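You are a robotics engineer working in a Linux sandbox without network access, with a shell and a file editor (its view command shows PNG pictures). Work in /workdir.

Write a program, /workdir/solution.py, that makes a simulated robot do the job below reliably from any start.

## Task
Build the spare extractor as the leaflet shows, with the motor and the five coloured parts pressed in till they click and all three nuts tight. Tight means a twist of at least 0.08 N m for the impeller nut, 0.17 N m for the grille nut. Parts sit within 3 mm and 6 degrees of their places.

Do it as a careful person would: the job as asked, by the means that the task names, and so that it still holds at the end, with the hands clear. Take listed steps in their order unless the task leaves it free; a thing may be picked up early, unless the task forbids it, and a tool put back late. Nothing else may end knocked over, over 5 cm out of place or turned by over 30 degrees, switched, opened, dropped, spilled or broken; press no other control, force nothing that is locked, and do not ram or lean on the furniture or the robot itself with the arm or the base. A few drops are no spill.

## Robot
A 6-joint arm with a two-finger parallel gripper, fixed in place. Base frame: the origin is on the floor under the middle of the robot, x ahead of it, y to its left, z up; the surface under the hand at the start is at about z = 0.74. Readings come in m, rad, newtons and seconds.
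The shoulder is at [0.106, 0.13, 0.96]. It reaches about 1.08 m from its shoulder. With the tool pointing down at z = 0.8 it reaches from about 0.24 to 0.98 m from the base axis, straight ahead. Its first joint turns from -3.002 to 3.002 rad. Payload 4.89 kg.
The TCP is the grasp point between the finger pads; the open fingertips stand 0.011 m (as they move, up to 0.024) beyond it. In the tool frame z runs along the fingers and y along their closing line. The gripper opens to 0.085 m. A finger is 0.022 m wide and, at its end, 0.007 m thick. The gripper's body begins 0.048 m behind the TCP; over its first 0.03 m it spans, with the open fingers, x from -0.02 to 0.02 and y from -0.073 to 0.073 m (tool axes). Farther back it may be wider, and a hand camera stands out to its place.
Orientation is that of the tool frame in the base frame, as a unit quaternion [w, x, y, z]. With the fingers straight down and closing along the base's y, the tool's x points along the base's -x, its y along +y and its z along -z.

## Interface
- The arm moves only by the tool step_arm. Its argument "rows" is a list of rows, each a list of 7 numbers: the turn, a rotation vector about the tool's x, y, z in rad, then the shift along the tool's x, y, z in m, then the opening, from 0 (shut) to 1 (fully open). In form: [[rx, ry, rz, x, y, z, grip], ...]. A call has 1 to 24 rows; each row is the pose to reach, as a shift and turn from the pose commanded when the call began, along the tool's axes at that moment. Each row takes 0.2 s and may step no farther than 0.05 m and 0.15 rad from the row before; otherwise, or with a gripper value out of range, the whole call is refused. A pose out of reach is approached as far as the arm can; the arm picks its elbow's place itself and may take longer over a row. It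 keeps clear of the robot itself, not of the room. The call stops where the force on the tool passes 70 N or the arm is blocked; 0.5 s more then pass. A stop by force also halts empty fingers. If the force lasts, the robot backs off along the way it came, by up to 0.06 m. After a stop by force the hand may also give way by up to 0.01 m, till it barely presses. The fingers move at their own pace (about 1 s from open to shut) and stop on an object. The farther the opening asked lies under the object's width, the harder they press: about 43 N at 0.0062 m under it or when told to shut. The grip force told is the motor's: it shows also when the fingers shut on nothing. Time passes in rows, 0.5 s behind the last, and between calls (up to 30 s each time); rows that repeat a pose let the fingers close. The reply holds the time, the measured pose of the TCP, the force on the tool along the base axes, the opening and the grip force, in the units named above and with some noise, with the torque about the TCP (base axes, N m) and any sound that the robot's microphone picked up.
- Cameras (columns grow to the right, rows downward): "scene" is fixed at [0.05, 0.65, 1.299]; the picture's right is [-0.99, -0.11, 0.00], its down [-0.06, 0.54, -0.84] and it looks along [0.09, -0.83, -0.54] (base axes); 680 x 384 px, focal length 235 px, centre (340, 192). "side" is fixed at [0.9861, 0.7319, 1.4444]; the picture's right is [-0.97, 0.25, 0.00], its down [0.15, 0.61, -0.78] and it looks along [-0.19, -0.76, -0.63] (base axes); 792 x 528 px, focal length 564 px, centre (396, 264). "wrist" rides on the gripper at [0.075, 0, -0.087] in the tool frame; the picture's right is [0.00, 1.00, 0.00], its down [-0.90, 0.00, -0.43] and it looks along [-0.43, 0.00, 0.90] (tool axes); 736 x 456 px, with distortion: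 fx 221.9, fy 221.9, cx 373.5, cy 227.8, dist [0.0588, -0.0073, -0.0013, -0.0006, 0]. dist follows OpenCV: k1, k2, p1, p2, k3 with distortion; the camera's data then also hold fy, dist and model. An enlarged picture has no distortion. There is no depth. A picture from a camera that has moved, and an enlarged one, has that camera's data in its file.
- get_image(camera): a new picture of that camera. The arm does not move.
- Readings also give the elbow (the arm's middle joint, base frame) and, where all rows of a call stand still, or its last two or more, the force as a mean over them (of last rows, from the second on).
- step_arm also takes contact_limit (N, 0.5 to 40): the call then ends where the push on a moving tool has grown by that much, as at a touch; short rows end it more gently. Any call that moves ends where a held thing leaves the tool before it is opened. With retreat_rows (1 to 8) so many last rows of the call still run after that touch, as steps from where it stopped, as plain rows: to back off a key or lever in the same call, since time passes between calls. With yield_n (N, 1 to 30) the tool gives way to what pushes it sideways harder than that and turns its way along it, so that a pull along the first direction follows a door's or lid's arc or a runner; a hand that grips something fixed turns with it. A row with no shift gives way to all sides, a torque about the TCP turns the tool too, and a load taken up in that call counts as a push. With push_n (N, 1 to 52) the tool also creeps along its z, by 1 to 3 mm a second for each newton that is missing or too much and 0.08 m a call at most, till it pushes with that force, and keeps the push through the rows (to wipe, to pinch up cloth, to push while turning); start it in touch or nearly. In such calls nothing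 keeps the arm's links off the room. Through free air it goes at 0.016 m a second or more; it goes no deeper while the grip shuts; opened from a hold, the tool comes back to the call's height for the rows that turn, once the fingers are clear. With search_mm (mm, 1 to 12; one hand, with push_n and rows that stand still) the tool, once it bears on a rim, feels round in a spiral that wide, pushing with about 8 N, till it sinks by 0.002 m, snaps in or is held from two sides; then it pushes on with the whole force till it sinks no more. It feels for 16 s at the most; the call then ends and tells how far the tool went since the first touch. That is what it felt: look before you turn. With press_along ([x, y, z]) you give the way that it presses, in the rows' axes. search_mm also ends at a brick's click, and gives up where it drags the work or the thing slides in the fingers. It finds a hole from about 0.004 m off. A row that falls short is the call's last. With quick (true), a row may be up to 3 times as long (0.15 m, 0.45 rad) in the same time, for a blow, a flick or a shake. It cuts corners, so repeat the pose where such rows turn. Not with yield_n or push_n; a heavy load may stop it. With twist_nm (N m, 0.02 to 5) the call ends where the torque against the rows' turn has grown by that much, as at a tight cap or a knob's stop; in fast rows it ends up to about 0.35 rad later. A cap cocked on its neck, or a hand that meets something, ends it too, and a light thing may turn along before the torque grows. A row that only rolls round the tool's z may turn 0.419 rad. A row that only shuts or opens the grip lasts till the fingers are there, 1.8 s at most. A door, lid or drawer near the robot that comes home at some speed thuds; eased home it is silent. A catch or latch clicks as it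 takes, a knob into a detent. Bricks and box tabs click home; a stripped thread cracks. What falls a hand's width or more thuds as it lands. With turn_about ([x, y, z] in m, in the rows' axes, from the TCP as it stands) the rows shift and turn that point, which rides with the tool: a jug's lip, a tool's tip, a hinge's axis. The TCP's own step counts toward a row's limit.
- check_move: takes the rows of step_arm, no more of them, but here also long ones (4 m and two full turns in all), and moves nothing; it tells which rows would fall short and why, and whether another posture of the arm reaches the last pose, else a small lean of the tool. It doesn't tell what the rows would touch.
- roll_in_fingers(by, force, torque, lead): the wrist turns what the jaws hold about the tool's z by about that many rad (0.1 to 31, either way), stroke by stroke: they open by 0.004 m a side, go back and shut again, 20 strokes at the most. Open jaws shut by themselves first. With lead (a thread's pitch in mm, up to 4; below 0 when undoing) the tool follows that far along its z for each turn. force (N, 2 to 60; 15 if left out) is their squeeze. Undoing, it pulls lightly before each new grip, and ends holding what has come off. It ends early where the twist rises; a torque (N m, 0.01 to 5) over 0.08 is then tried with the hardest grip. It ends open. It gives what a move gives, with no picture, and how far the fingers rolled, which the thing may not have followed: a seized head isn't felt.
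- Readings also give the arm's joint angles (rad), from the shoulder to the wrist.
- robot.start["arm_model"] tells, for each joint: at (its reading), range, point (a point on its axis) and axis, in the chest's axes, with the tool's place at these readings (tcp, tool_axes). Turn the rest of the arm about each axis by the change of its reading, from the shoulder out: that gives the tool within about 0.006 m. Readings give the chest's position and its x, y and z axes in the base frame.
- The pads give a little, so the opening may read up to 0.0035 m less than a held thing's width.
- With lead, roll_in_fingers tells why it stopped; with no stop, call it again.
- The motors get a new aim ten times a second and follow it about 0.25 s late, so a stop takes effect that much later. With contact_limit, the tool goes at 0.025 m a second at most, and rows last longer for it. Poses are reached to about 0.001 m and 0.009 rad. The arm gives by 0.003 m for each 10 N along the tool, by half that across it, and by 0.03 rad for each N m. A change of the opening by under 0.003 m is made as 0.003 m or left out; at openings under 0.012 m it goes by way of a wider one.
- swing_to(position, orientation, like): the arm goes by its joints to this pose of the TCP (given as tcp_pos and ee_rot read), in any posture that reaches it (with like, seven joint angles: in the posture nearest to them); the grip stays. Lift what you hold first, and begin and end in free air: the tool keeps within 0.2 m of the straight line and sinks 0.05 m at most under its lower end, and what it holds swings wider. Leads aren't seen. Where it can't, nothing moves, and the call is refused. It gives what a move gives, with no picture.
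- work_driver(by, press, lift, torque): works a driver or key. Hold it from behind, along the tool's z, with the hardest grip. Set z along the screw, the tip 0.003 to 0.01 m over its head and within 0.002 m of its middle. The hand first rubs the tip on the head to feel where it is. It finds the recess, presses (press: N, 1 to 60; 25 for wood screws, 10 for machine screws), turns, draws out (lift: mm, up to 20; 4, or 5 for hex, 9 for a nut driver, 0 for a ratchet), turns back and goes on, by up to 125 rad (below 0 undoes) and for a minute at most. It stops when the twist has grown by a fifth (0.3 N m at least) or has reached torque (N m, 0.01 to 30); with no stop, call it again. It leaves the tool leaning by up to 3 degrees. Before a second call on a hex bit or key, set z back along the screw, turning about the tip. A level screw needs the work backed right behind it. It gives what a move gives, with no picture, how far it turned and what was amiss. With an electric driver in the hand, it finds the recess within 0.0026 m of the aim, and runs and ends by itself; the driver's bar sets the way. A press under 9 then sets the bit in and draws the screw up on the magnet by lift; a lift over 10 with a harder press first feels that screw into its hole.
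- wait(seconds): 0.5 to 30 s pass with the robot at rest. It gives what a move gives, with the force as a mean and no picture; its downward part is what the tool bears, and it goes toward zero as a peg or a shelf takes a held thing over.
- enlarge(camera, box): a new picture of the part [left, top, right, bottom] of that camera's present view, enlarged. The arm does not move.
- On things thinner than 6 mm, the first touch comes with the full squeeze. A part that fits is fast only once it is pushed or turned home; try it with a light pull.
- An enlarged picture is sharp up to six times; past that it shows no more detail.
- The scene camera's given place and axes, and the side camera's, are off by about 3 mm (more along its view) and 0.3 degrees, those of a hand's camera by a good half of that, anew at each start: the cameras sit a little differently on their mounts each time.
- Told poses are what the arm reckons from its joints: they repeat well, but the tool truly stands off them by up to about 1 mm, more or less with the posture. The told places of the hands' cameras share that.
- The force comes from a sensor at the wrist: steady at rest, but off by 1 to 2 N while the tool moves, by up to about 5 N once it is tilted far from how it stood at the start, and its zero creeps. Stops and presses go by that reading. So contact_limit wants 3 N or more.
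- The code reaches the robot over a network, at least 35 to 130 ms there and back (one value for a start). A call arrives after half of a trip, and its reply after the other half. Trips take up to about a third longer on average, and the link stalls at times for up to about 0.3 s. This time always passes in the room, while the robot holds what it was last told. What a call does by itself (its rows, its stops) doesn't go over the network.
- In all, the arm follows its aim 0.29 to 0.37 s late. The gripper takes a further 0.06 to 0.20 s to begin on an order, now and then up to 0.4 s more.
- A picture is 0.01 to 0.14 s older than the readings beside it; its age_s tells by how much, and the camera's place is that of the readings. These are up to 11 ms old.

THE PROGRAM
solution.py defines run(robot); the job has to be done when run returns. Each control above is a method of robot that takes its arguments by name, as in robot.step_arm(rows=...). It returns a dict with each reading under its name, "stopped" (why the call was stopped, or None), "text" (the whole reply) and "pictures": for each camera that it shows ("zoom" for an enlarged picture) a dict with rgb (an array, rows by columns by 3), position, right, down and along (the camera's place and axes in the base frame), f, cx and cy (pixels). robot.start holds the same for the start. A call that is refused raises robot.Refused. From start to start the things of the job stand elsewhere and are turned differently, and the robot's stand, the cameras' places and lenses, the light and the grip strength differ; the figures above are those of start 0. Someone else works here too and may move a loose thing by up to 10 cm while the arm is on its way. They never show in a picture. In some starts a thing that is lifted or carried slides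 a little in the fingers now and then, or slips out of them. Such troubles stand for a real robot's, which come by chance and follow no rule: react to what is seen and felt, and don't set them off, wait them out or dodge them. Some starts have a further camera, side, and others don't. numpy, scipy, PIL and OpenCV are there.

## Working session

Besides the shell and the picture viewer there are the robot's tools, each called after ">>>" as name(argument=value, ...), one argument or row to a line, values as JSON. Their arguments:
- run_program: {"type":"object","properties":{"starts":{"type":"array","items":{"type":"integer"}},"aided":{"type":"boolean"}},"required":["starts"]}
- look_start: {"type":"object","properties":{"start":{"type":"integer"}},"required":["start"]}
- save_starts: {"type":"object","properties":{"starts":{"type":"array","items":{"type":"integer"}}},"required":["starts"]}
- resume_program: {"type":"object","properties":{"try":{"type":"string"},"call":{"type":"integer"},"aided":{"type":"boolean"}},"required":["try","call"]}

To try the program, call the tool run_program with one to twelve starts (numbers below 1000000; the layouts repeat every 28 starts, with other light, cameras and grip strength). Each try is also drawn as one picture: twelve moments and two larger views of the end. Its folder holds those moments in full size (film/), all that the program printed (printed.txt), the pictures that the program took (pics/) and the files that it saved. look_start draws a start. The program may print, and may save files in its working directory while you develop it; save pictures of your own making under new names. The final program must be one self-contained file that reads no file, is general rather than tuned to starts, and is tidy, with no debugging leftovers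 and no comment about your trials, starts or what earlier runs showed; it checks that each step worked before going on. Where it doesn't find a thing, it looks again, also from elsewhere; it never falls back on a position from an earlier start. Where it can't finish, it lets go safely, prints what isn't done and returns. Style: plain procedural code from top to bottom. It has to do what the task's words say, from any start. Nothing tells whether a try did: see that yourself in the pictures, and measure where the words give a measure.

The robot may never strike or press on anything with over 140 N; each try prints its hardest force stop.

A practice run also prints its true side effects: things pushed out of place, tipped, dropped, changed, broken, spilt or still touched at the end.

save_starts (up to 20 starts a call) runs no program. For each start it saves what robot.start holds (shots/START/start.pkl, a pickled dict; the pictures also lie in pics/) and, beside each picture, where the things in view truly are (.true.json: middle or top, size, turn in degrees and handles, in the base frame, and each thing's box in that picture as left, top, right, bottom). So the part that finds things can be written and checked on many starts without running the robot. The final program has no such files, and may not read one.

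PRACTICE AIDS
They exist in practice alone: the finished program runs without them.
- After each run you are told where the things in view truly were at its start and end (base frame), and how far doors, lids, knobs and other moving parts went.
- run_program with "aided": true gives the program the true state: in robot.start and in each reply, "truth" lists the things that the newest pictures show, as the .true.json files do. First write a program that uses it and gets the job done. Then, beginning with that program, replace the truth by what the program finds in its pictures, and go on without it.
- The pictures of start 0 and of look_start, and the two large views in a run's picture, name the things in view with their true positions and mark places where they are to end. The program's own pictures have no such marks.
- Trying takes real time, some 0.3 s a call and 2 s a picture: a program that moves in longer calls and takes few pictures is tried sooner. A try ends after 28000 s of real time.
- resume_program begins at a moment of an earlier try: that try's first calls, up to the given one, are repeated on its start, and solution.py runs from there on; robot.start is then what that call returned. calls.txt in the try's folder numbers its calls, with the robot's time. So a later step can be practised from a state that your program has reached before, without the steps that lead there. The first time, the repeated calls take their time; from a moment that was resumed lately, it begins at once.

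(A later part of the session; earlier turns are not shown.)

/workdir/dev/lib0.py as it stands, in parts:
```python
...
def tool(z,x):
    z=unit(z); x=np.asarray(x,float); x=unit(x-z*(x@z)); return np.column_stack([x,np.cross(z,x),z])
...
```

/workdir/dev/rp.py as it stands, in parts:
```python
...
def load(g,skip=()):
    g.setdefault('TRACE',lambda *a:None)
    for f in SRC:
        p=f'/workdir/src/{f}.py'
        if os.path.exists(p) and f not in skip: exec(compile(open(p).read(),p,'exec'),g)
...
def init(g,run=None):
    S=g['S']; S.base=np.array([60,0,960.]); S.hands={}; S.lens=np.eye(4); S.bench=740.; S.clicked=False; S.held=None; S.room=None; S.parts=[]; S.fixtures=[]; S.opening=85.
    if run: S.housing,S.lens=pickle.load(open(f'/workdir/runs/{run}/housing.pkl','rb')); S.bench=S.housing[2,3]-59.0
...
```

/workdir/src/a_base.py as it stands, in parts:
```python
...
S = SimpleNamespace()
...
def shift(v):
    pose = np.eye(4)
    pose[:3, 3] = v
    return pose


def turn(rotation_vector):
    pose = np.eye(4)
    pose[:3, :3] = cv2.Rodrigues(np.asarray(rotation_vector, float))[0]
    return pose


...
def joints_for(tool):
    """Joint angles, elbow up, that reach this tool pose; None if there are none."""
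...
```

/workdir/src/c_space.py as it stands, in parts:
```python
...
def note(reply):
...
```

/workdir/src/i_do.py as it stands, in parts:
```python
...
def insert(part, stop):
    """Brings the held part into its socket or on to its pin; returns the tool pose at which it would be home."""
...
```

View /workdir/runs/022_start5/film.png

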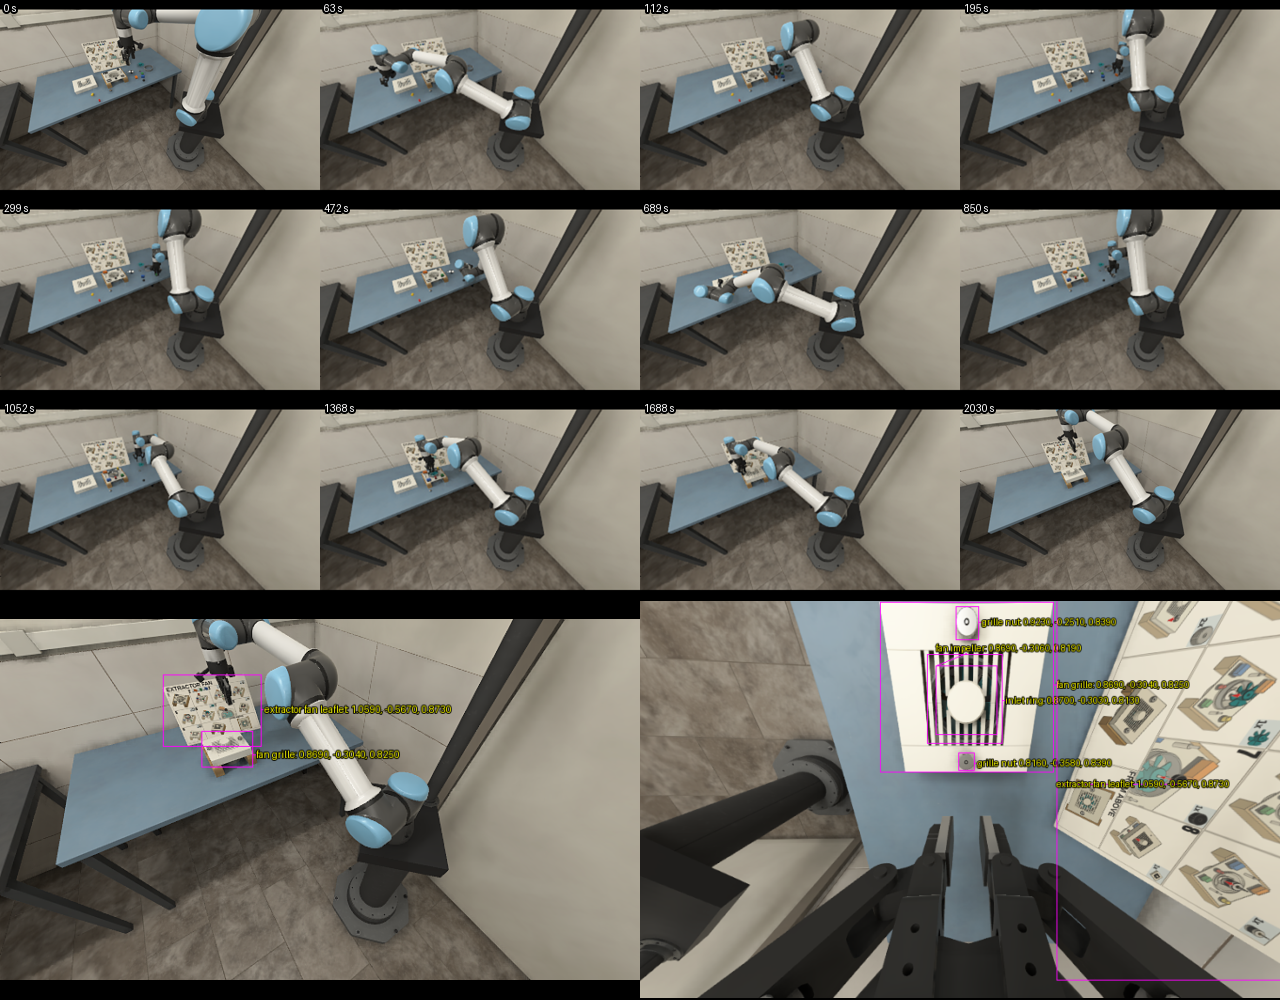

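```bash
cd /workdir; cat > dev/calls.py <<'E'
import sys; sys.path.insert(0,'/workdir/dev'); import pickle, numpy as np
from scipy.spatial.transform import Rotation
np.set_printoptions(precision=1,suppress=True,linewidth=200)
L=pickle.load(open(f'/workdir/runs/{sys.argv[1]}/log.pkl','rb')); a,b=int(sys.argv[2]),int(sys.argv[3]); p0=None
for c in range(a,min(b+1,len(L))):
    n,kw,r=L[c]
    if 'tcp_pos' not in r: print(c,n); continue
    p=np.array(r['tcp_pos'])*1000; w,x,y,z=r['ee_rot']; R=Rotation.from_quat([x,y,z,w])
    if p0 is None: p0,R0=p,R; print('origin',p)
    print(c,n[:4],{k[:6]:(len(v) if k=='rows' else v) for k,v in kw.items() if k!='press_along'},'t',round(r['time_s']),p-p0,np.degrees((R*R0.inv()).as_rotvec()),'F',np.array(r['ft_force']),'T',np.array(r['ft_torque'])*100,'w',round(r['gripper_width']*1000,1),(r['stopped'] or '')[17:int(sys.argv[4]) if len(sys.argv)>4 else 40])
E
python dev/calls.py 022_start5 28 52;  python dev/calls.py 022_start5 77 81
```

```text
origin [ 868.9 -304.9  882.2]
28 step {'rows': 3} t 1078 [0. 0. 0.] [0. 0. 0.] F [-1.3 -0.8  0.4] T [ 11. -15.   1.] w 35.6 
29 step {'rows': 24, 'contac': 4} t 1083 [  1.1   0.5 -16.9] [0. 0. 0.] F [-0.8 -0.6  1. ] T [  2. -10.   2.] w 35.6 : the force on the tool
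30 step {'rows': 6, 'push_n': 8, 'search': 4} t 1092 [  1.   -0.7 -27. ] [ 0.8 -0.6  0.1] F [-0.3 -0.7  1.5] T [ 4. -8.  2.] w 35.6  it sank and bears agai
31 step {'rows': 6, 'push_n': 8, 'search': 4} t 1099 [ -0.5   0.1 -27.9] [ 0.2 -1.5 -0.9] F [ 0.3 -0.4  1.5] T [ 3. -5. -1.] w 35.2  it sank and bears agai
32 step {'rows': 8} t 1101 [0.6 0.4 0.6] [ 0.2 -0.2  0.1] F [-0.6 -0.5 -0.9] T [ 5. -5.  0.] w 34.8 
33 enlarge
34 step {'rows': 3} t 1103 [0.6 0.4 0.5] [ 0.2 -0.2  0.1] F [-0.9 -0.5 -0.7] T [ 6. -9. -1.] w 34.8 
35 step {'rows': 3} t 1104 [0.4 0.5 0.3] [-0.3 -0.4  0.1] F [-0.9 -0.9 -0.4] T [13. -8. -2.] w 34.8 
36 step {'rows': 3} t 1106 [0.5 0.4 0. ] [ 0.1  0.2 -0. ] F [-1.  -0.3  0.3] T [  4. -12.   1.] w 34.8 
37 step {'rows': 3} t 1107 [-0.1  1.4 -0.1] [ 0.2 -0.2  0. ] F [-1.4 -1.  -0.4] T [ 12. -18.   0.] w 34.8 
38 step {'rows': 24, 'contac': 4} t 1111 [  0.1   1.6 -15.5] [-0.4 -0.4  0.1] F [-0.6 -1.3  0.7] T [ 15. -11.   2.] w 34.8 : the force on the tool
39 step {'rows': 6, 'push_n': 8, 'search': 4} t 1122 [ -0.8   0.5 -21.4] [ 0.2 -1.5  0.1] F [0.1 0.3 1.1] T [ 5. -8.  2.] w 34.8  it sank and bears agai
40 step {'rows': 6, 'push_n': 8, 'search': 4} t 1128 [ -0.9   0.4 -22.3] [ 0.1 -2.6  0.1] F [-0.4 -0.3  0.2] T [ 10. -22.   1.] w 34.8  it sank and bears agai
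41 step {'rows': 7} t 1131 [ 0.7  0.5 -0.1] [-0.1 -0.3  0.1] F [-1.7 -0.7 -0.3] T [  8. -24.   0.] w 34.8 
42 enlarge
43 step {'rows': 3} t 1132 [-1.4  1.6  0.6] [-0.1 -0.3  0.1] F [-0.6 -0.4  0.5] T [ 4. -6.  0.] w 34.8 
44 step {'rows': 3} t 1134 [-1.4  1.7  0.6] [-0.1 -0.3  0.1] F [-0.6 -0.7  0.2] T [ 8. -6. -1.] w 34.8 
45 step {'rows': 3} t 1135 [-1.3  1.7 -0.7] [-0.1 -0.3 -0.5] F [-1.7 -0.8  0.1] T [  9. -23.  -1.] w 34.8 
46 step {'rows': 3} t 1136 [-0.3  2.   0.4] [-0.1 -0.3  0.1] F [-1.5 -1.  -0.9] T [ 12. -21.   0.] w 34.8 
47 step {'rows': 24, 'contac': 4} t 1139 [-0.9  1.7 -6.7] [-0.1 -0.3  0.1] F [-0.9 -0.6  0.9] T [  8. -13.   1.] w 34.8 : the force on the tool
48 step {'rows': 6, 'push_n': 8, 'search': 4} t 1143 [ -0.1   1.1 -15.7] [-0.3 -0.6  0. ] F [-0.1 -1.   2. ] T [10. -7. -1.] w 34.8  it sank and bears agai
49 step {'rows': 6, 'push_n': 8, 'search': 4} t 1149 [  0.1  -0.1 -22.3] [ 0.3 -0.9  0.1] F [-0.6 -0.7  1.9] T [  6. -15.   1.] w 34.8  it sank and bears agai
50 step {'rows': 6, 'push_n': 8, 'search': 4} t 1157 [  0.1  -0.3 -32.5] [ 0.4 -1.2  0.1] F [ 0.  -0.3  1.3] T [ 8. -5.  2.] w 34.8  it sank and bears agai
51 step {'rows': 6, 'push_n': 8, 'search': 4} t 1163 [ -0.6   0.1 -32.8] [ 0.1 -2.2  0.3] F [0.5 0.2 0.5] T [ -1. -12.   1.] w 34.8  it sank and bears agai
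52 step {'rows': 9} t 1166 [-1.   1.1  0. ] [ 0.  -0.4  0.1] F [-1.  -0.6 -0.3] T [  5. -12.   1.] w 34.8 
origin [ 868.1 -305.2  883. ]
77 step {'rows': 3} t 1240 [0. 0. 0.] [0. 0. 0.] F [-1.1 -1.2  0.2] T [ 16. -13.   2.] w 34.8 
78 step {'rows': 24, 'contac': 4} t 1244 [  0.5   0.9 -16.8] [0. 0. 0.] F [-0.9 -0.5  1.3] T [  2. -15.   2.] w 34.8 : the force on the tool
79 step {'rows': 6, 'push_n': 8, 'search': 4} t 1253 [  1.3   0.3 -21.7] [ 0.1  0.1 -0.3] F [-0.6 -0.9  1.2] T [  6. -17.   2.] w 34.8  it sank and bears agai
80 step {'rows': 6, 'push_n': 8, 'search': 4} t 1258 [  1.3   0.2 -39.6] [ 0.4  0.  -0.1] F [-0.7 -0.4  1.6] T [  8. -13.   3.] w 34.8  it sank and bears agai
81 step {'rows': 1} t 1260 [  1.3   0.2 -39.6] [ 0.3  0.  -0.1] F [-1.1 -1.   0.9] T [ 14. -14.   3.] w 44.0 
```

```bash
cd /workdir; cat > /tmp/fr.py <<'E'
import sys; sys.path.insert(0,'/workdir/dev'); import rp, numpy as np, pickle
np.set_printoptions(precision=2,suppress=True,linewidth=200)
g={}; rp.load(g); globals().update(g); rp.init(g)
for run in ('021_start5','021_start10'):
    L=pickle.load(open(f'/workdir/runs/{run}/log.pkl','rb'))
    note(L[0][2]); cmd=S.tool.copy(); prev=joints_for(cmd); rows=[]
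    for n,kw,r in L[1:]:
        if n!='step_arm': continue
        last=kw['rows'][-1]; new=cmd@shift(np.array(last[3:6])*1000)@turn(last[:3])
        before=joints_for(S.tool); qc0=joints_for(cmd); note(r)
        if r['stopped'] or 'push_n' in kw: break
        cmd=new; qc,qm=joints_for(cmd),joints_for(S.tool)
        if qc is not None and qm is not None and qc0 is not None and before is not None: rows.append(np.r_[(qc-qc0)*1000,(qm-before)*1000,(qm-qc)*1000])
    # relative analysis on all free calls
    rows=[]; note(L[0][2])
    for n,kw,r in L[1:]:
        if n!='step_arm': continue
        last=kw['rows'][-1]; goal=S.tool@shift(np.array(last[3:6])*1000)@turn(last[:3]); q0=joints_for(S.tool); note(r)
        q1,qg=joints_for(S.tool),joints_for(goal)
        if r['stopped'] or 'push_n' in kw or q0 is None or q1 is None or qg is None or abs(np.array(r['ft_force'])).max()>4: rows.append(np.full(12,np.nan)); continue
        rows.append(np.r_[qg-q0,q1-qg]*1000)
    R=np.array(rows)
    for j in range(6):
        d,e=R[1:,j],R[1:,6+j]; p=R[:-1,j]
        big=(abs(d)>15)&(abs(p)>15)
        same,rev=big&(d*p>0),big&(d*p<0)
        small=(abs(d)<3)&(abs(d)>0.3)
        print(run,j,'same %.2f±%.2f rev %.2f±%.2f'%(np.mean((e*np.sign(d))[same]),np.std((e*np.sign(d))[same]),np.mean((e*np.sign(d))[rev]),np.std((e*np.sign(d))[rev])),'small: moved fraction',np.percentile(((d+e)/d)[small],(10,30,50,70,90)),'abs err',np.percentile(abs(e[small]),(50,90)))
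E
python /tmp/fr.py
```

```text
021_start5 0 same -0.12±1.15 rev -0.32±0.94 small: moved fraction [-0.15  0.74  1.33  2.06  3.4 ] abs err [0.97 2.21]
021_start5 1 same -0.25±2.07 rev -0.29±3.41 small: moved fraction [-0.53  0.53  1.23  2.05  3.4 ] abs err [1.22 3.46]
021_start5 2 same 0.39±7.64 rev -0.86±6.66 small: moved fraction [-2.39  0.05  1.    2.24  4.36] abs err [2.09 5.98]
021_start5 3 same 0.32±7.07 rev -1.25±6.14 small: moved fraction [-4.12 -0.15  0.6   2.64  5.82] abs err [3.51 8.49]
021_start5 4 same 1.00±1.60 rev 1.90±3.34 small: moved fraction [-0.76 -0.    0.48  2.23  5.18] abs err [1.93 5.17]
021_start5 5 same -0.31±3.75 rev -0.80±4.42 small: moved fraction [-1.42 -0.04  0.6   1.57  3.97] abs err [1.98 5.92]
021_start10 0 same -0.29±1.70 rev 0.68±2.20 small: moved fraction [-0.58  0.42  1.34  2.03  3.1 ] abs err [1.48 3.33]
021_start10 1 same -0.12±2.15 rev -0.01±2.55 small: moved fraction [-0.    0.78  1.55  2.18  3.55] abs err [1.18 2.98]
021_start10 2 same -0.81±3.45 rev 0.02±3.28 small: moved fraction [-0.85  0.16  1.08  1.9   3.73] abs err [1.57 4.26]
021_start10 3 same -0.56±5.78 rev 0.22±4.72 small: moved fraction [-0.8   0.28  1.35  2.9   5.07] abs err [2.15 6.81]
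021_start10 4 same 0.61±0.00 rev -1.22±1.64 small: moved fraction [-0.98  0.    1.    2.75  4.95] abs err [2.17 6.03]
021_start10 5 same 0.28±4.27 rev 0.94±3.85 small: moved fraction [-2.62  0.    0.84  2.05  4.83] abs err [2.2  6.93]/tmp/fr.py:28: RuntimeWarning: divide by zero encountered in divide
  print(run,j,'same %.2f±%.2f rev %.2f±%.2f'%(np.mean((e*np.sign(d))[same]),np.std((e*np.sign(d))[same]),np.mean((e*np.sign(d))[rev]),np.std((e*np.sign(d))[rev])),'small: moved fraction',np.percentile(((d+e)/d)[small],(10,30,50,70,90)),'abs err',np.percentile(abs(e[small]),(50,90)))
/tmp/fr.py:28: RuntimeWarning: invalid value encountered in divide
  print(run,j,'same %.2f±%.2f rev %.2f±%.2f'%(np.mean((e*np.sign(d))[same]),np.std((e*np.sign(d))[same]),np.mean((e*np.sign(d))[rev]),np.std((e*np.sign(d))[rev])),'small: moved fraction',np.percentile(((d+e)/d)[small],(10,30,50,70,90)),'abs err',np.percentile(abs(e[small]),(50,90)))
```

```bash
cd /workdir && ls && ls src dev && wc -l src/* && cat b.sh build.sh && cat src/a_base.py
```

```text
__pycache__
b.sh
build.sh
dev
pics
runs
shots
solution.py
src
start0
dev:
P0.pkl
a.png
b.png
calls.py
crops.py
ed.py
exp1.py
fit0.py
housings.pkl
lay.py
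lib0.py
m_scene_0.png
m_scene_18.png
m_scene_27.png
m_scene_9.png
m_side_0.png
m_side_18.png
m_side_27.png
m_side_9.png
m_wrist_0.png
m_wrist_18.png
m_wrist_27.png
m_wrist_9.png
mkresume.py
mont.py
overlay.py
plan_test.py
rp.py
show.sh
t.py
tile.py
tr.sh
truth.py

src:
a_base.py
b_pictures.py
c_space.py
d_housing.py
debug.py
e_bench.py
f_parts.py
g_see.py
h_plan.py
i_do.py
j_run.py
x_collect.py
y_resume.py
   185 src/a_base.py
   165 src/b_pictures.py
   222 src/c_space.py
   144 src/d_housing.py
    52 src/debug.py
    91 src/e_bench.py
   116 src/f_parts.py
   259 src/g_see.py
   174 src/h_plan.py
   242 src/i_do.py
    67 src/j_run.py
    22 src/x_collect.py
    16 src/y_resume.py
  1755 total
#!/bin/bash
cd /workdir; ./build.sh a_base.py b_pictures.py c_space.py d_housing.py e_bench.py f_parts.py g_see.py h_plan.py i_do.py j_run.py debug.py
#!/bin/bash
# usage: build.sh [final] files...
cd /workdir/src; cat "$@" > /workdir/solution.py; python -m py_compile /workdir/solution.py && wc -l /workdir/solution.py
"""Builds the extractor fan that the leaflet shows.

The hand camera finds the housing and the loose parts by fitting their outlines to its pictures.
Each part is stood up if it lies, carried to its seat, lowered by touch and pressed or screwed home.
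Lengths are in millimetres; a pose is a 4 x 4 matrix in the base frame.
"""
import itertools
import math
import re
from types import SimpleNamespace

import cv2
import numpy as np
from scipy.spatial.transform import Rotation

X, Y, Z = np.eye(3)
DEG = math.pi / 180

# Arm: upper arm, forearm, sideways offset of the wrist, wrist link and tool length.
UPPER, FORE, SIDE, WRIST, TOOL = 425.0, 392.0, 134.0, 100.0, 242.2
JOINT_LOW = np.array([-2.9, -0.35, 0.1, -0.4, 0.45, -3.0])
JOINT_HIGH = np.array([2.9, 1.9, 2.7, 3.3, 2.7, 3.0])
OPEN = 85.0

# Housing frame: origin in the middle of the plate's top, x along the studs, y towards the leaflet.
PLATE_HEIGHT, PLATE_HALF, STUD_X, SOCKET_HEIGHT = 59.0, 95.0, 76.0, 8.6
SOCKETS = [(-64, 72, 20.6, 8.6, 2.35), (68, -70, 13.6, 9.6, 2.35), (-66, -70, 18.6, 11.6, 2.35),
           (0, -75, 7.4, None, 3.0), (68, 68, 10.4, None, 3.0)]

# Logarithms of red and of blue over green, less those of the bench.
TINTS = {"red": (1.15, -0.15), "orange": (0.67, -0.8), "yellow": (0.26, -0.95), "green": (-0.44, -0.52),
         "teal": (-0.69, -0.06), "blue": (-0.28, 0.39)}

# Gap between a pad and the part before the jaws shut, and least distance of the hand from other things.
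ROOMS = [(7, 5), (4, 2.5), (2.2, 1), (1.5, 0.3)]

S = SimpleNamespace()


class Trouble(Exception):
    """A step did not go as planned."""


# ---------------------------------------------------------------- geometry

def unit(v):
    return v / (np.linalg.norm(v, axis=-1, keepdims=True) + 1e-12)


def shift(v):
    pose = np.eye(4)
    pose[:3, 3] = v
    return pose


def turn(rotation_vector):
    pose = np.eye(4)
    pose[:3, :3] = cv2.Rodrigues(np.asarray(rotation_vector, float))[0]
    return pose


def turn_about(point, rotation_vector):
    return shift(point) @ turn(rotation_vector) @ shift(-point)


def frame(x, y, z, origin):
    pose = np.eye(4)
    pose[:3] = np.column_stack([x, y, z, origin])
    return pose


def invert(pose):
    return frame(*pose[:3, :3], -pose[:3, 3] @ pose[:3, :3])


def apply(pose, points):
    return np.asarray(points, float) @ pose[:3, :3].T + pose[:3, 3]


def heading(angle):
    return np.array([math.cos(angle), math.sin(angle), 0.0])


def rotation_of(pose):
    return Rotation.from_matrix(pose[:3, :3]).as_rotvec()


def gap_between(a, b):
    """Distance and angle between two poses."""
    cosine = (np.sum(a[:3, :3] * b[:3, :3]) - 1) / 2
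    return np.linalg.norm(a[:3, 3] - b[:3, 3]), math.acos(min(1.0, max(-1.0, cosine)))


def circle(radius, z, count, x=0.0, y=0.0):
    angles = (np.arange(count) + 0.3) * 2 * math.pi / count
    return np.column_stack([x + radius * np.cos(angles), y + radius * np.sin(angles), np.full(count, z)])


def grid(xs, ys, zs):
    return np.array(list(itertools.product(xs, ys, zs)), float)


def solid(low, high, half_x, half_y=None, x=0.0, y=0.0, bore=0.0):
    """An upright box, or a cylinder if half_y is left out, with a bore if one is given."""
    if half_y is None:
        return [x, y, (low + high) / 2, 0, 0, (high - low) / 2, half_x, bore]
    return [x, y, (low + high) / 2, half_x, half_y, (high - low) / 2, 0, bore]


# ---------------------------------------------------------------- arm and hand

def arm_frames(joints):
    """Elbow, the three wrist joints and the tool pose at these joint angles."""
    q1, q2, q3, q4, q5, q6 = joints
    out, side, pitch = heading(q1), heading(q1 + math.pi / 2), q2 + q3 - q4
    elbow = S.base + UPPER * (out * math.sin(q2) + Z * math.cos(q2))
    first = elbow + FORE * (out * math.sin(q2 + q3) + Z * math.cos(q2 + q3))
    second = first + SIDE * side
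    third = second + WRIST * (out * math.cos(pitch) - Z * math.sin(pitch))
    tool = turn(Z * q1) @ turn(Y * pitch) @ turn(X * (math.pi / 2 - q5)) @ turn(-Z * q6) @ np.diag([-1., 1, -1, 1])
    tool[:3, 3] = third + TOOL * tool[:3, 2]
    return elbow, first, second, third, tool


def joints_for(tool):
    """Joint angles, elbow up, that reach this tool pose; None if there are none."""
    wrist = tool[:3, 3] - TOOL * tool[:3, 2] - S.base
    radius = math.hypot(wrist[0], wrist[1])
    if radius < 2 * SIDE:
        return None
    q1 = math.atan2(wrist[1], wrist[0]) - math.asin(SIDE / radius)
    out, side, along = heading(q1), heading(q1 + math.pi / 2), tool[:3, 2]
    pitch = math.atan2(-along @ out, -along[2])
    a = math.sqrt(radius ** 2 - SIDE ** 2) - WRIST * math.cos(pitch)
    b = wrist[2] + WRIST * math.sin(pitch)
    bend = (a * a + b * b - UPPER ** 2 - FORE ** 2) / (2 * UPPER * FORE)
    if abs(bend) > 1:
        return None
    q3 = math.acos(bend)
    q2 = math.atan2(a, b) - math.atan2(FORE * math.sin(q3), UPPER + FORE * math.cos(q3))
    link = out * math.cos(pitch) - Z * math.sin(pitch)
    q6 = math.atan2(link @ tool[:3, 1], -link @ tool[:3, 0])
    joints = np.array([q1, q2, q3, q2 + q3 - pitch, math.acos(min(1.0, max(-1.0, along @ side))), q6])
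    return joints if np.all(joints >= JOINT_LOW) and np.all(joints <= JOINT_HIGH) else None


def fingertip(width):
    """How far the fingertips stand beyond the TCP at this opening."""
    return math.sqrt(57 ** 2 - (width / 2 - 6) ** 2) - 33


def bar(start, end, radius, half_x):
    """Spheres (x, y, z, radius) that fill a link of the hand, given by its two ends in y and z."""
    start, end, reach = np.array(start, float), np.array(end, float), half_x - 0.8 * radius
    along = np.linspace(start, end, int(np.linalg.norm(end - start) / (1.4 * radius)) + 2)
    across = np.linspace(-reach, reach, int(2 * reach / (1.6 * radius)) + 2) if reach > 1 else [0.0]
    return [[x, y, z, radius] for x in across for y, z in along]


def hand_spheres(width):
    """The hand at this opening as spheres in the tool frame."""
    width = round(width)
    if width not in S.hands:
        y, tip, swing = width / 2, fingertip(width), (38 - 45 * width / OPEN) * DEG
        knuckle, crank = (y + 25.5, tip - 51), (30.6 + 31.8 * math.cos(swing), -83.5 + 31.8 * math.sin(swing))
        finger = np.array([[x, y + dy, tip, 0] for x in (-11, 0, 11) for dy in (0, 7)]
                          + bar((y + 3.5, tip - 3.5), (y + 3.5, tip - 36), 3.5, 11)
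                          + bar((y + 8.5, tip - 10), (y + 9, tip - 38), 4.5, 11)
                          + bar((y + 9, tip - 44), knuckle, 7, 14) + bar(knuckle, crank, 8, 14)
                          + bar(crank, (30.6, -83.5), 9, 14) + bar((y + 7.5, tip - 44.5), (13.2, -77.5), 6.5, 19.5))
        body = (bar((-30, -62), (30, -62), 14, 21) + bar((-26, -88), (26, -88), 20, 34)
                + [[0, 0, z, 44] for z in range(-125, -250, -30)]
                + [[-42, v, z, 17] for v in (-12, 12) for z in (-94, -114)]
                + [[x, v, z, 11] for v in (-7, 7) for x, z in ((72, -101), (78, -111), (93, -104), (85, -89), (55, -110))])
        S.hands[width] = np.vstack([finger, finger * [1, -1, 1, 1], body])
    return S.hands[width]


def robot_spheres(joints, width):
    """Hand, wrist and forearm as spheres in the base frame, and the tool pose."""
    elbow, first, second, third, tool = arm_frames(joints)
    hand = hand_spheres(width)
    links = np.vstack([np.linspace(first, elbow, 9), np.linspace(1.15 * first - 0.15 * second, second, 4),
                       np.linspace(1.2 * second - 0.2 * third, third, 4)])
    return np.vstack([apply(tool, hand[:, :3]), links]), np.r_[hand[:, 3], np.full(len(links), 56.0)], tool
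```

```bash
cd /workdir && cat src/b_pictures.py src/c_space.py
```

```text
# ---------------------------------------------------------------- pictures

def picture_from(data, on_hand=True):
    told = frame(data["right"], data["down"], data["along"], np.array(data["position"]) * 1000)
    return SimpleNamespace(rgb=cv2.GaussianBlur(data["rgb"].astype(np.float32) + 4, (0, 0), 0.8),
                           told=told, pose=told @ S.lens if on_hand else told, tool=S.tool, width=S.width,
                           focal=np.array([data["f"], data.get("fy", data["f"])]),
                           middle=np.array([data["cx"], data["cy"]]) - 0.5, dist=data.get("dist"))


def distort(pic, x, y):
    if pic.dist is None:
        return x, y
    k1, k2, p1, p2, k3 = pic.dist
    r2 = np.minimum(x * x + y * y, 5.0)
    k = 1 + r2 * (k1 + r2 * (k2 + r2 * k3))
    return x * k + 2 * p1 * x * y + p2 * (r2 + 2 * x * x), y * k + p1 * (r2 + 2 * y * y) + 2 * p2 * x * y


def project(pic, points):
    local = apply(invert(pic.pose), points)
    depth = np.maximum(local[..., 2], 1.0)
    return np.stack(distort(pic, local[..., 0] / depth, local[..., 1] / depth), -1) * pic.focal + pic.middle


def rays(pic, pixels):
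    """Directions, in the camera's axes, of these pixels."""
    seen = (pixels - pic.middle) / pic.focal
    true = seen.copy()
    for _ in range(0 if pic.dist is None else 6):
        true += seen - np.stack(distort(pic, true[..., 0], true[..., 1]), -1)
    return np.concatenate([true, np.ones_like(true[..., :1])], -1)


def in_picture(pic, pixels, margin=1):
    return np.all((pixels >= margin) & (pixels <= np.array(pic.rgb.shape[1::-1]) - 1 - margin), -1)


def sample(image, pixels):
    return cv2.remap(image, pixels.astype(np.float32), None, cv2.INTER_LINEAR, borderMode=cv2.BORDER_REPLICATE)


def chroma(rgb):
    return np.log(rgb[..., ::2] / rgb[..., 1:2])


def lightness(rgb):
    return np.log(rgb.mean(-1))


def plan_view(pic, origin, half, step):
    """The picture laid flat on the plane of origin: the plane's points, their pixels and their colours."""
    line = np.arange(-half, half + 0.1, step)
    x, y = np.meshgrid(line, line)
    points = apply(origin, np.stack([x, y, 0 * x], -1))
    pixels = project(pic, points)
    return points, pixels, sample(pic.rgb, pixels)


def wide_picture():
    return picture_from(note(S.robot.get_image(camera="wrist"))["pictures"]["wrist"])


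def close_picture(target, radius):
    """An enlarged picture of the hand camera that shows this much around a point."""
    S.camera.pose = S.tool @ S.mount @ S.lens
    pixel = project(S.camera, target)
    size = np.array(S.camera.rgb.shape[1::-1], float)
    depth = apply(invert(S.camera.pose), target)[2]
    half = size / 2 * np.clip(radius / depth * S.camera.focal[0] / (size[1] / 2), 1 / 6, 0.9)
    pixel = np.clip(pixel, half, size - half)
    box = [int(v) for v in (*(pixel - half), *(pixel + half))]
    return picture_from(note(S.robot.enlarge(camera="wrist", box=box))["pictures"]["zoom"])


# ---------------------------------------------------------------- fitting outlines to pictures

def contrast(profile, tint):
    """How much each step outwards along these colour profiles looks like the thing's edge."""
    light = np.gradient(lightness(profile), axis=1)
    colour = np.gradient(chroma(profile), axis=1)
    if tint == "dark":
        return light
    if tint is None:
        return np.hypot(light, 2.5 * (colour[..., 0] - colour[..., 1]))
    return -colour @ unit(np.array(tint))


def find_edges(pic, points, tangents, tint, reach):
    """For points of an outline: the plane of sight through the edge found nearby, and its weight."""
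    pixels = project(pic, points)
    along = unit(project(pic, points + 0.1 * tangents) - pixels)
    across = along[:, ::-1] * [-1, 1]
    pixel_size = np.median(apply(invert(pic.pose), points)[:, 2]) / pic.focal[0]
    span = max(2.5, reach / pixel_size)
    stride = max(0.5, span / 40)
    steps = np.arange(-span - 2, span + 2.1, stride)
    lines = pixels[:, None] + steps[:, None] * across[:, None]
    profile = sum(sample(pic.rgb, lines + side * along[:, None]) for side in (-1.5, 0, 1.5)) / 3
    strength = contrast(profile, tint) / stride
    best = np.argmax(np.minimum(strength, 0.2 + 0.1 * strength) * np.exp(-0.5 * (steps / span) ** 2), axis=1)
    offset, strength = steps[best], strength[np.arange(len(best)), best]
    slope = np.gradient(profile, axis=1)
    change = np.sum(slope ** 2, -1) + 1e-3
    if isinstance(tint, tuple):
        change -= 0.97 * (slope @ unit(np.exp(np.insert(S.bench_chroma + tint, 1, 0)))) ** 2
    for _ in range(3):
        window = change * np.exp(-0.5 * ((steps - offset[:, None]) / (1.0 + stride)) ** 2)
        offset = window @ steps / window.sum(1)
    found = pixels + offset[:, None] * across
    planes = unit(np.cross(rays(pic, found), rays(pic, found + along)))
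    return planes, np.clip((strength - 0.015) / 0.035, 0, 1), pixel_size


def fit_outline(pics, outline, tint, pose, spread, reaches, screens, axes=None, calibrate=False):
    """Moves a pose till its outline lies on the pictures' edges.

    spread is the prior of the shifts (mm) and turns (rad) along axes; screens are solids that hide edges.
    With calibrate the hand camera's mount is corrected too. Returns the pose and how well it fits.
    """
    prior = 1 / (np.r_[spread, [2.0] * 3, [0.004] * 3] * np.r_[[1] * 6, [calibrate] * 6] + 1e-7) ** 2
    moved = np.r_[np.zeros(6), S.lens[:3, 3], rotation_of(S.lens)] * calibrate
    axes = np.eye(3) if axes is None else axes
    fit = SimpleNamespace(pose=pose, support=0.0, share=0.0, misfit=np.inf)
    for reach in reaches:
        matches, total = [], 0
        for pic in pics:
            points, tangents = outline(pic, pose)
            if not len(points):
                continue
            placed = apply(pose, points)
            seen = in_picture(pic, project(pic, placed), 6) & in_sight(pic, placed, screens)
            total += len(points)
            if seen.sum() >= 5:
                edges = find_edges(pic, placed[seen], tangents[seen] @ pose[:3, :3].T, tint, reach)
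                matches.append((pic, points[seen], *edges))
        if not matches:
            return fit
        for _ in range(4):
            rows, errors, weights, scales = [], [], [], []
            centre = apply(pose, np.vstack([match[1] for match in matches]).mean(0))
            for pic, points, planes, weight, pixel_size in matches:
                placed = apply(pose, points)
                local, normals = apply(invert(pic.pose), placed), planes @ pic.pose[:3, :3].T
                rows.append(np.hstack([normals @ axes, np.cross(placed - centre, normals) @ axes,
                                       -planes, -np.cross(local, planes)]))
                errors.append(np.sum(planes * local, 1))
                weights.append(weight)
                scales.append(np.full(len(points), max(0.2, 0.6 * pixel_size)))
            rows, errors, weights, scales = (np.concatenate(v) for v in (rows, errors, weights, scales))
            trust = weights / (1 + (errors / np.maximum(scales, reach / 4)) ** 2) / (2 * scales) ** 2
            step = -np.linalg.solve(rows.T @ (rows * trust[:, None]) + np.diag(prior),
                                    rows.T @ (trust * errors) + prior * moved)
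            moved += step
            pose = shift(axes @ step[:3]) @ turn_about(centre, axes @ step[3:6]) @ pose
            if calibrate:
                S.lens = S.lens @ shift(step[6:9]) @ turn(step[9:])
                for pic in pics:
                    pic.pose = pic.told @ S.lens
        fit = SimpleNamespace(pose=pose, share=len(errors) / total,
                              support=np.mean(weights * np.exp(-0.5 * (errors / (1.5 * scales)) ** 2)),
                              misfit=np.sum(np.log1p((np.where(weights > 0.3, np.minimum(abs(errors), 1), 1) / 0.12) ** 2)))
    return fit


# ---------------------------------------------------------------- free space

def pack(owners):
    """Arrays for distance queries from (pose, solids) pairs."""
    frames = np.array([invert(pose @ shift(row[:3])) for pose, rows in owners for row in rows]).reshape(-1, 4, 4)
    sizes = np.array([row[3:] for _, rows in owners for row in rows], float).reshape(-1, 5)
    return frames, sizes


def obstacles(*ignored, more=()):
    """Everything known to stand on the bench."""
    parts = [part for part in S.parts if part.pose is not None and not any(part is p for p in (*ignored, S.held))]
    return pack([*S.fixtures, *more, *((part.pose, part.solids) for part in parts)])


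def distances(points, solids):
    """Signed distance from each point to the nearest solid."""
    frames, sizes = solids
    if not len(frames):
        return np.full(len(points), 1000.0)
    x, y, z = (frames[:, :3, :3] @ points.T + frames[:, :3, 3:]).transpose(1, 0, 2)
    half_x, half_y, half_z, radius, bore = sizes.T[:, :, None]
    dx, dy, dz = abs(x) - half_x, abs(y) - half_y, abs(z) - half_z
    flat = np.sqrt(np.maximum(dx, 0) ** 2 + np.maximum(dy, 0) ** 2) + np.minimum(np.maximum(dx, dy), 0) - radius
    flat = np.maximum(flat, np.where(bore > 0, bore, -1000) - np.sqrt(x * x + y * y))
    outside = np.sqrt(np.maximum(flat, 0) ** 2 + np.maximum(dz, 0) ** 2)
    return (outside + np.minimum(np.maximum(flat, dz), 0)).min(0)


def inside(polygon, points):
    """How far points lie inside a convex polygon, seen from above."""
    sides = unit(np.roll(polygon, -1, 0) - polygon)
    inward = sides[:, ::-1] * [-1, 1]
    return (points[..., :2] @ inward.T - np.sum(polygon * inward, 1)).min(-1)


def clearances(joints, width, solids, load=None):
    """Least gap of the robot, and of a load given in the tool frame, to the solids and walls, and to the bench."""
    points, radii, tool = robot_spheres(joints, width)
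    if load is not None:
        points, radii = np.vstack([points, apply(tool, load)]), np.r_[radii, np.zeros(len(load))]
    gap = np.min(distances(points, solids) - radii)
    if S.room is not None:
        gap = min(gap, np.min(inside(S.room, points) - radii))
    return gap, np.min(points[:, 2] - radii) - S.bench


def room_at(tool, width, solids, load=None, floor=1.2):
    """Least gap at a tool pose; negative if it is out of reach or too near the bench."""
    joints = joints_for(tool)
    if joints is None:
        return -1.0
    gap, height = clearances(joints, width, solids, load)
    return gap if height >= floor else -1.0


def unscreened(eye, points, solids, margin=0.0):
    """Which points have no solid between them and the eye."""
    sight = unit(eye - points)
    steps = np.r_[2:14:3.0, 15:110:7.0]
    steps = steps[steps < np.linalg.norm(eye - points[0]) - 20]
    probes = points[:, None] + steps[:, None] * sight[:, None]
    return distances(probes.reshape(-1, 3), solids).reshape(len(points), -1).min(1) > margin


def in_sight(pic, points, solids):
    """Which points neither the hand nor a solid hides in this picture."""
    eye, hand = pic.pose[:3, 3], hand_spheres(pic.width)
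    hand = hand[hand[:, 2] > -80]
    centres, sight = apply(pic.tool, hand[:, :3]) - eye, unit(points - eye)
    along = sight @ centres.T
    miss = np.sqrt(np.maximum(np.sum(centres ** 2, 1) - along ** 2, 0))
    nearer = along < np.linalg.norm(points - eye, axis=1)[:, None] - 2
    return ~np.any(nearer & (miss < 1.2 * hand[:, 3] + 0.3), 1) & unscreened(eye, points, solids)


# ---------------------------------------------------------------- moving

def note(reply):
    if "tcp_pos" in reply:
        w, x, y, z = reply["ee_rot"]
        S.tool = frame(*Rotation.from_quat([x, y, z, w]).as_matrix().T, np.array(reply["tcp_pos"]) * 1000)
        S.joints = np.delete(reply["joint angles"], 2)
        S.width, S.force = reply["gripper_width"] * 1000, np.array(reply["ft_force"])
        S.clicked |= any(word in reply["text"].partition("heard")[2] for word in ("snap", "click"))
    return reply


def send(path, **options):
    """Moves the tool through these poses; returns why it was stopped, if it was."""
    for first in range(0, len(path), 24):
        steps = [invert(S.tool) @ pose for pose in path[first:first + 24]]
        rows = [[float(v) for v in (*rotation_of(step), *step[:3, 3] / 1000, S.opening / OPEN)] for step in steps]
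        stopped = note(S.robot.step_arm(rows=rows, **options))["stopped"]
        if stopped:
            return stopped
    return None


def straight(goal, stride=38.0):
    distance, angle = gap_between(S.tool, goal)
    count = max(1, math.ceil(max(distance / stride, angle / 0.12)))
    rotation, offset = rotation_of(goal @ invert(S.tool)), goal[:3, 3] - S.tool[:3, 3]
    return [shift(offset * i / count) @ turn_about(S.tool[:3, 3], rotation * i / count) @ S.tool
            for i in range(1, count + 1)]


def follow(path, **options):
    """Moves through free air and comes to rest."""
    stopped = send(path + path[-1:] * 2, **options)
    if stopped:
        raise Trouble(f"the arm was stopped: {stopped}")


def settle(goal):
    """Takes out what the arm has missed its goal by."""
    for _ in range(4):
        distance, angle = gap_between(S.tool, goal)
        if distance < 0.25 and angle < 0.005:
            break
        follow(straight(goal))


def set_opening(width):
    S.opening = float(np.clip(width, 0, OPEN))
    return send([S.tool])


def joint_path(start, end, stride, angle):
    """Joint angles on the way between two postures, so close that the tool steps no farther than given."""
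    coarse = [arm_frames(joints)[-1] for joints in np.linspace(start, end, 7)]
    count = max(max(d / stride, a / angle) for d, a in map(gap_between, coarse, coarse[1:]))
    return list(np.linspace(start, end, math.ceil(6.3 * count + 1e-6) + 1)[1:])


def raised(tool, height):
    """Joint angles of this pose lifted to a height, and drawn towards the robot as far as that needs."""
    inward = unit((S.base - tool[:3, 3]) * [1, 1, 0])
    for back in range(0, 400, 15):
        joints = joints_for(shift(Z * max(0, height - tool[2, 3]) + inward * back) @ tool)
        if joints is not None:
            return joints
    return None


def route_is_clear(route, width, solids, load):
    """Whether a route keeps its distance from everything, or at least grows it away from its ends."""
    ends = [(arm_frames(joints)[-1][:3, 3], min(clearances(joints, width, solids, load))) for joints in (route[0], route[-1])]
    for start, end in zip(route, route[1:]):
        for joints in joint_path(start, end, 12, 0.1):
            place = arm_frames(joints)[-1][:3, 3]
            needed = min([14.0] + [gap - 0.7 + 0.1 * np.linalg.norm(place - point) for point, gap in ends])
            if min(clearances(joints, width, solids, load)) < needed:
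                return False
    return True


def travel(goal, width=None):
    """Goes to a pose by the lowest clear route; an empty hand takes the given opening on the way."""
    solids, load = obstacles(), None if S.held is None else apply(S.held.in_hand, S.held.skin)
    lowest, target = min(S.tool[2, 3], goal[2, 3]), joints_for(goal)
    if target is None:
        raise Trouble("a pose is out of reach")
    widths = {round(S.width), round(S.width if width is None else width)}
    for rise in (0, 20, 40, 60, 85, 115, 150, 200, 270, 350):
        lifts = [raised(pose, lowest + rise) for pose in (S.tool, goal) if pose[2, 3] < lowest + rise]
        if any(joints is None for joints in lifts):
            continue
        route = [S.joints, *lifts, target]
        if all(route_is_clear(route, w, solids, load) for w in widths):
            S.opening = S.opening if width is None else width
            path = [arm_frames(joints)[-1] for start, end in zip(route, route[1:])
                    for joints in joint_path(start, end, 36, 0.115)]
            return follow(path or [goal])
    raise Trouble("no clear way was found")


def pointing_down(azimuth):
    """Tool axes with the fingers straight down and the camera on the side of this azimuth."""
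    side = heading(azimuth)
    return frame(side, np.cross(-Z, side), -Z, np.zeros(3))


def view_pose(target, distance, directions=(-Z,), spins=range(-165, 166, 30), slack=90.0):
    """The best free pose whose camera sees a point, as nearly as possible along one of the directions."""
    out = unit((target - S.base) * [1, 1, 0])
    options = []
    for spin, lean, aside, farther in itertools.product(spins, (0, 12, 25, 38, 50), (0, 15, 30), (0, 40, 90)):
        tool = turn(np.cross(out, Z) * lean * DEG) @ pointing_down(math.atan2(-out[1], -out[0]) + spin * DEG)
        sight = tool[:3, :3] @ [-math.sin(aside * DEG), 0, math.cos(aside * DEG)]
        tool[:3, 3] = target - sight * (distance + farther) - tool[:3, :3] @ S.mount[:3, 3]
        joints = joints_for(tool)
        off = min(math.acos(np.clip(sight @ direction, -1, 1)) for direction in directions) / DEG
        if joints is not None and off <= slack:
            effort = 3 * abs(joints - S.joints).sum()
            options.append((off + 0.2 * lean - 0.2 * aside + 0.3 * farther + effort, tool))
    solids, fixed = obstacles(), pack(S.fixtures)
    around = target + np.vstack([circle(10, 5, 4), 5 * Z])
    needed = min(5, unscreened(target + 300 * Z, around, fixed).sum())
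    for _, tool in sorted(options, key=lambda option: option[0]):
        if (unscreened((tool @ S.mount)[:3, 3], around, fixed).sum() >= needed
                and room_at(tool, OPEN, solids, floor=35) >= 20):
            return tool
    return None


def go_and_view(target, distance, **options):
    pose = view_pose(target, distance, **options)
    if pose is not None:
        travel(pose, OPEN)
    return pose is not None


def touch_down(goal, force=4, stride=1.0):
    """Creeps towards a pose; returns whether something was met on the way."""
    path = straight(goal, stride)
    stopped = send(path, contact_limit=force)
    if stopped and "as much as was asked" not in stopped:
        raise Trouble(f"the arm was stopped: {stopped}")
    return bool(stopped)
```

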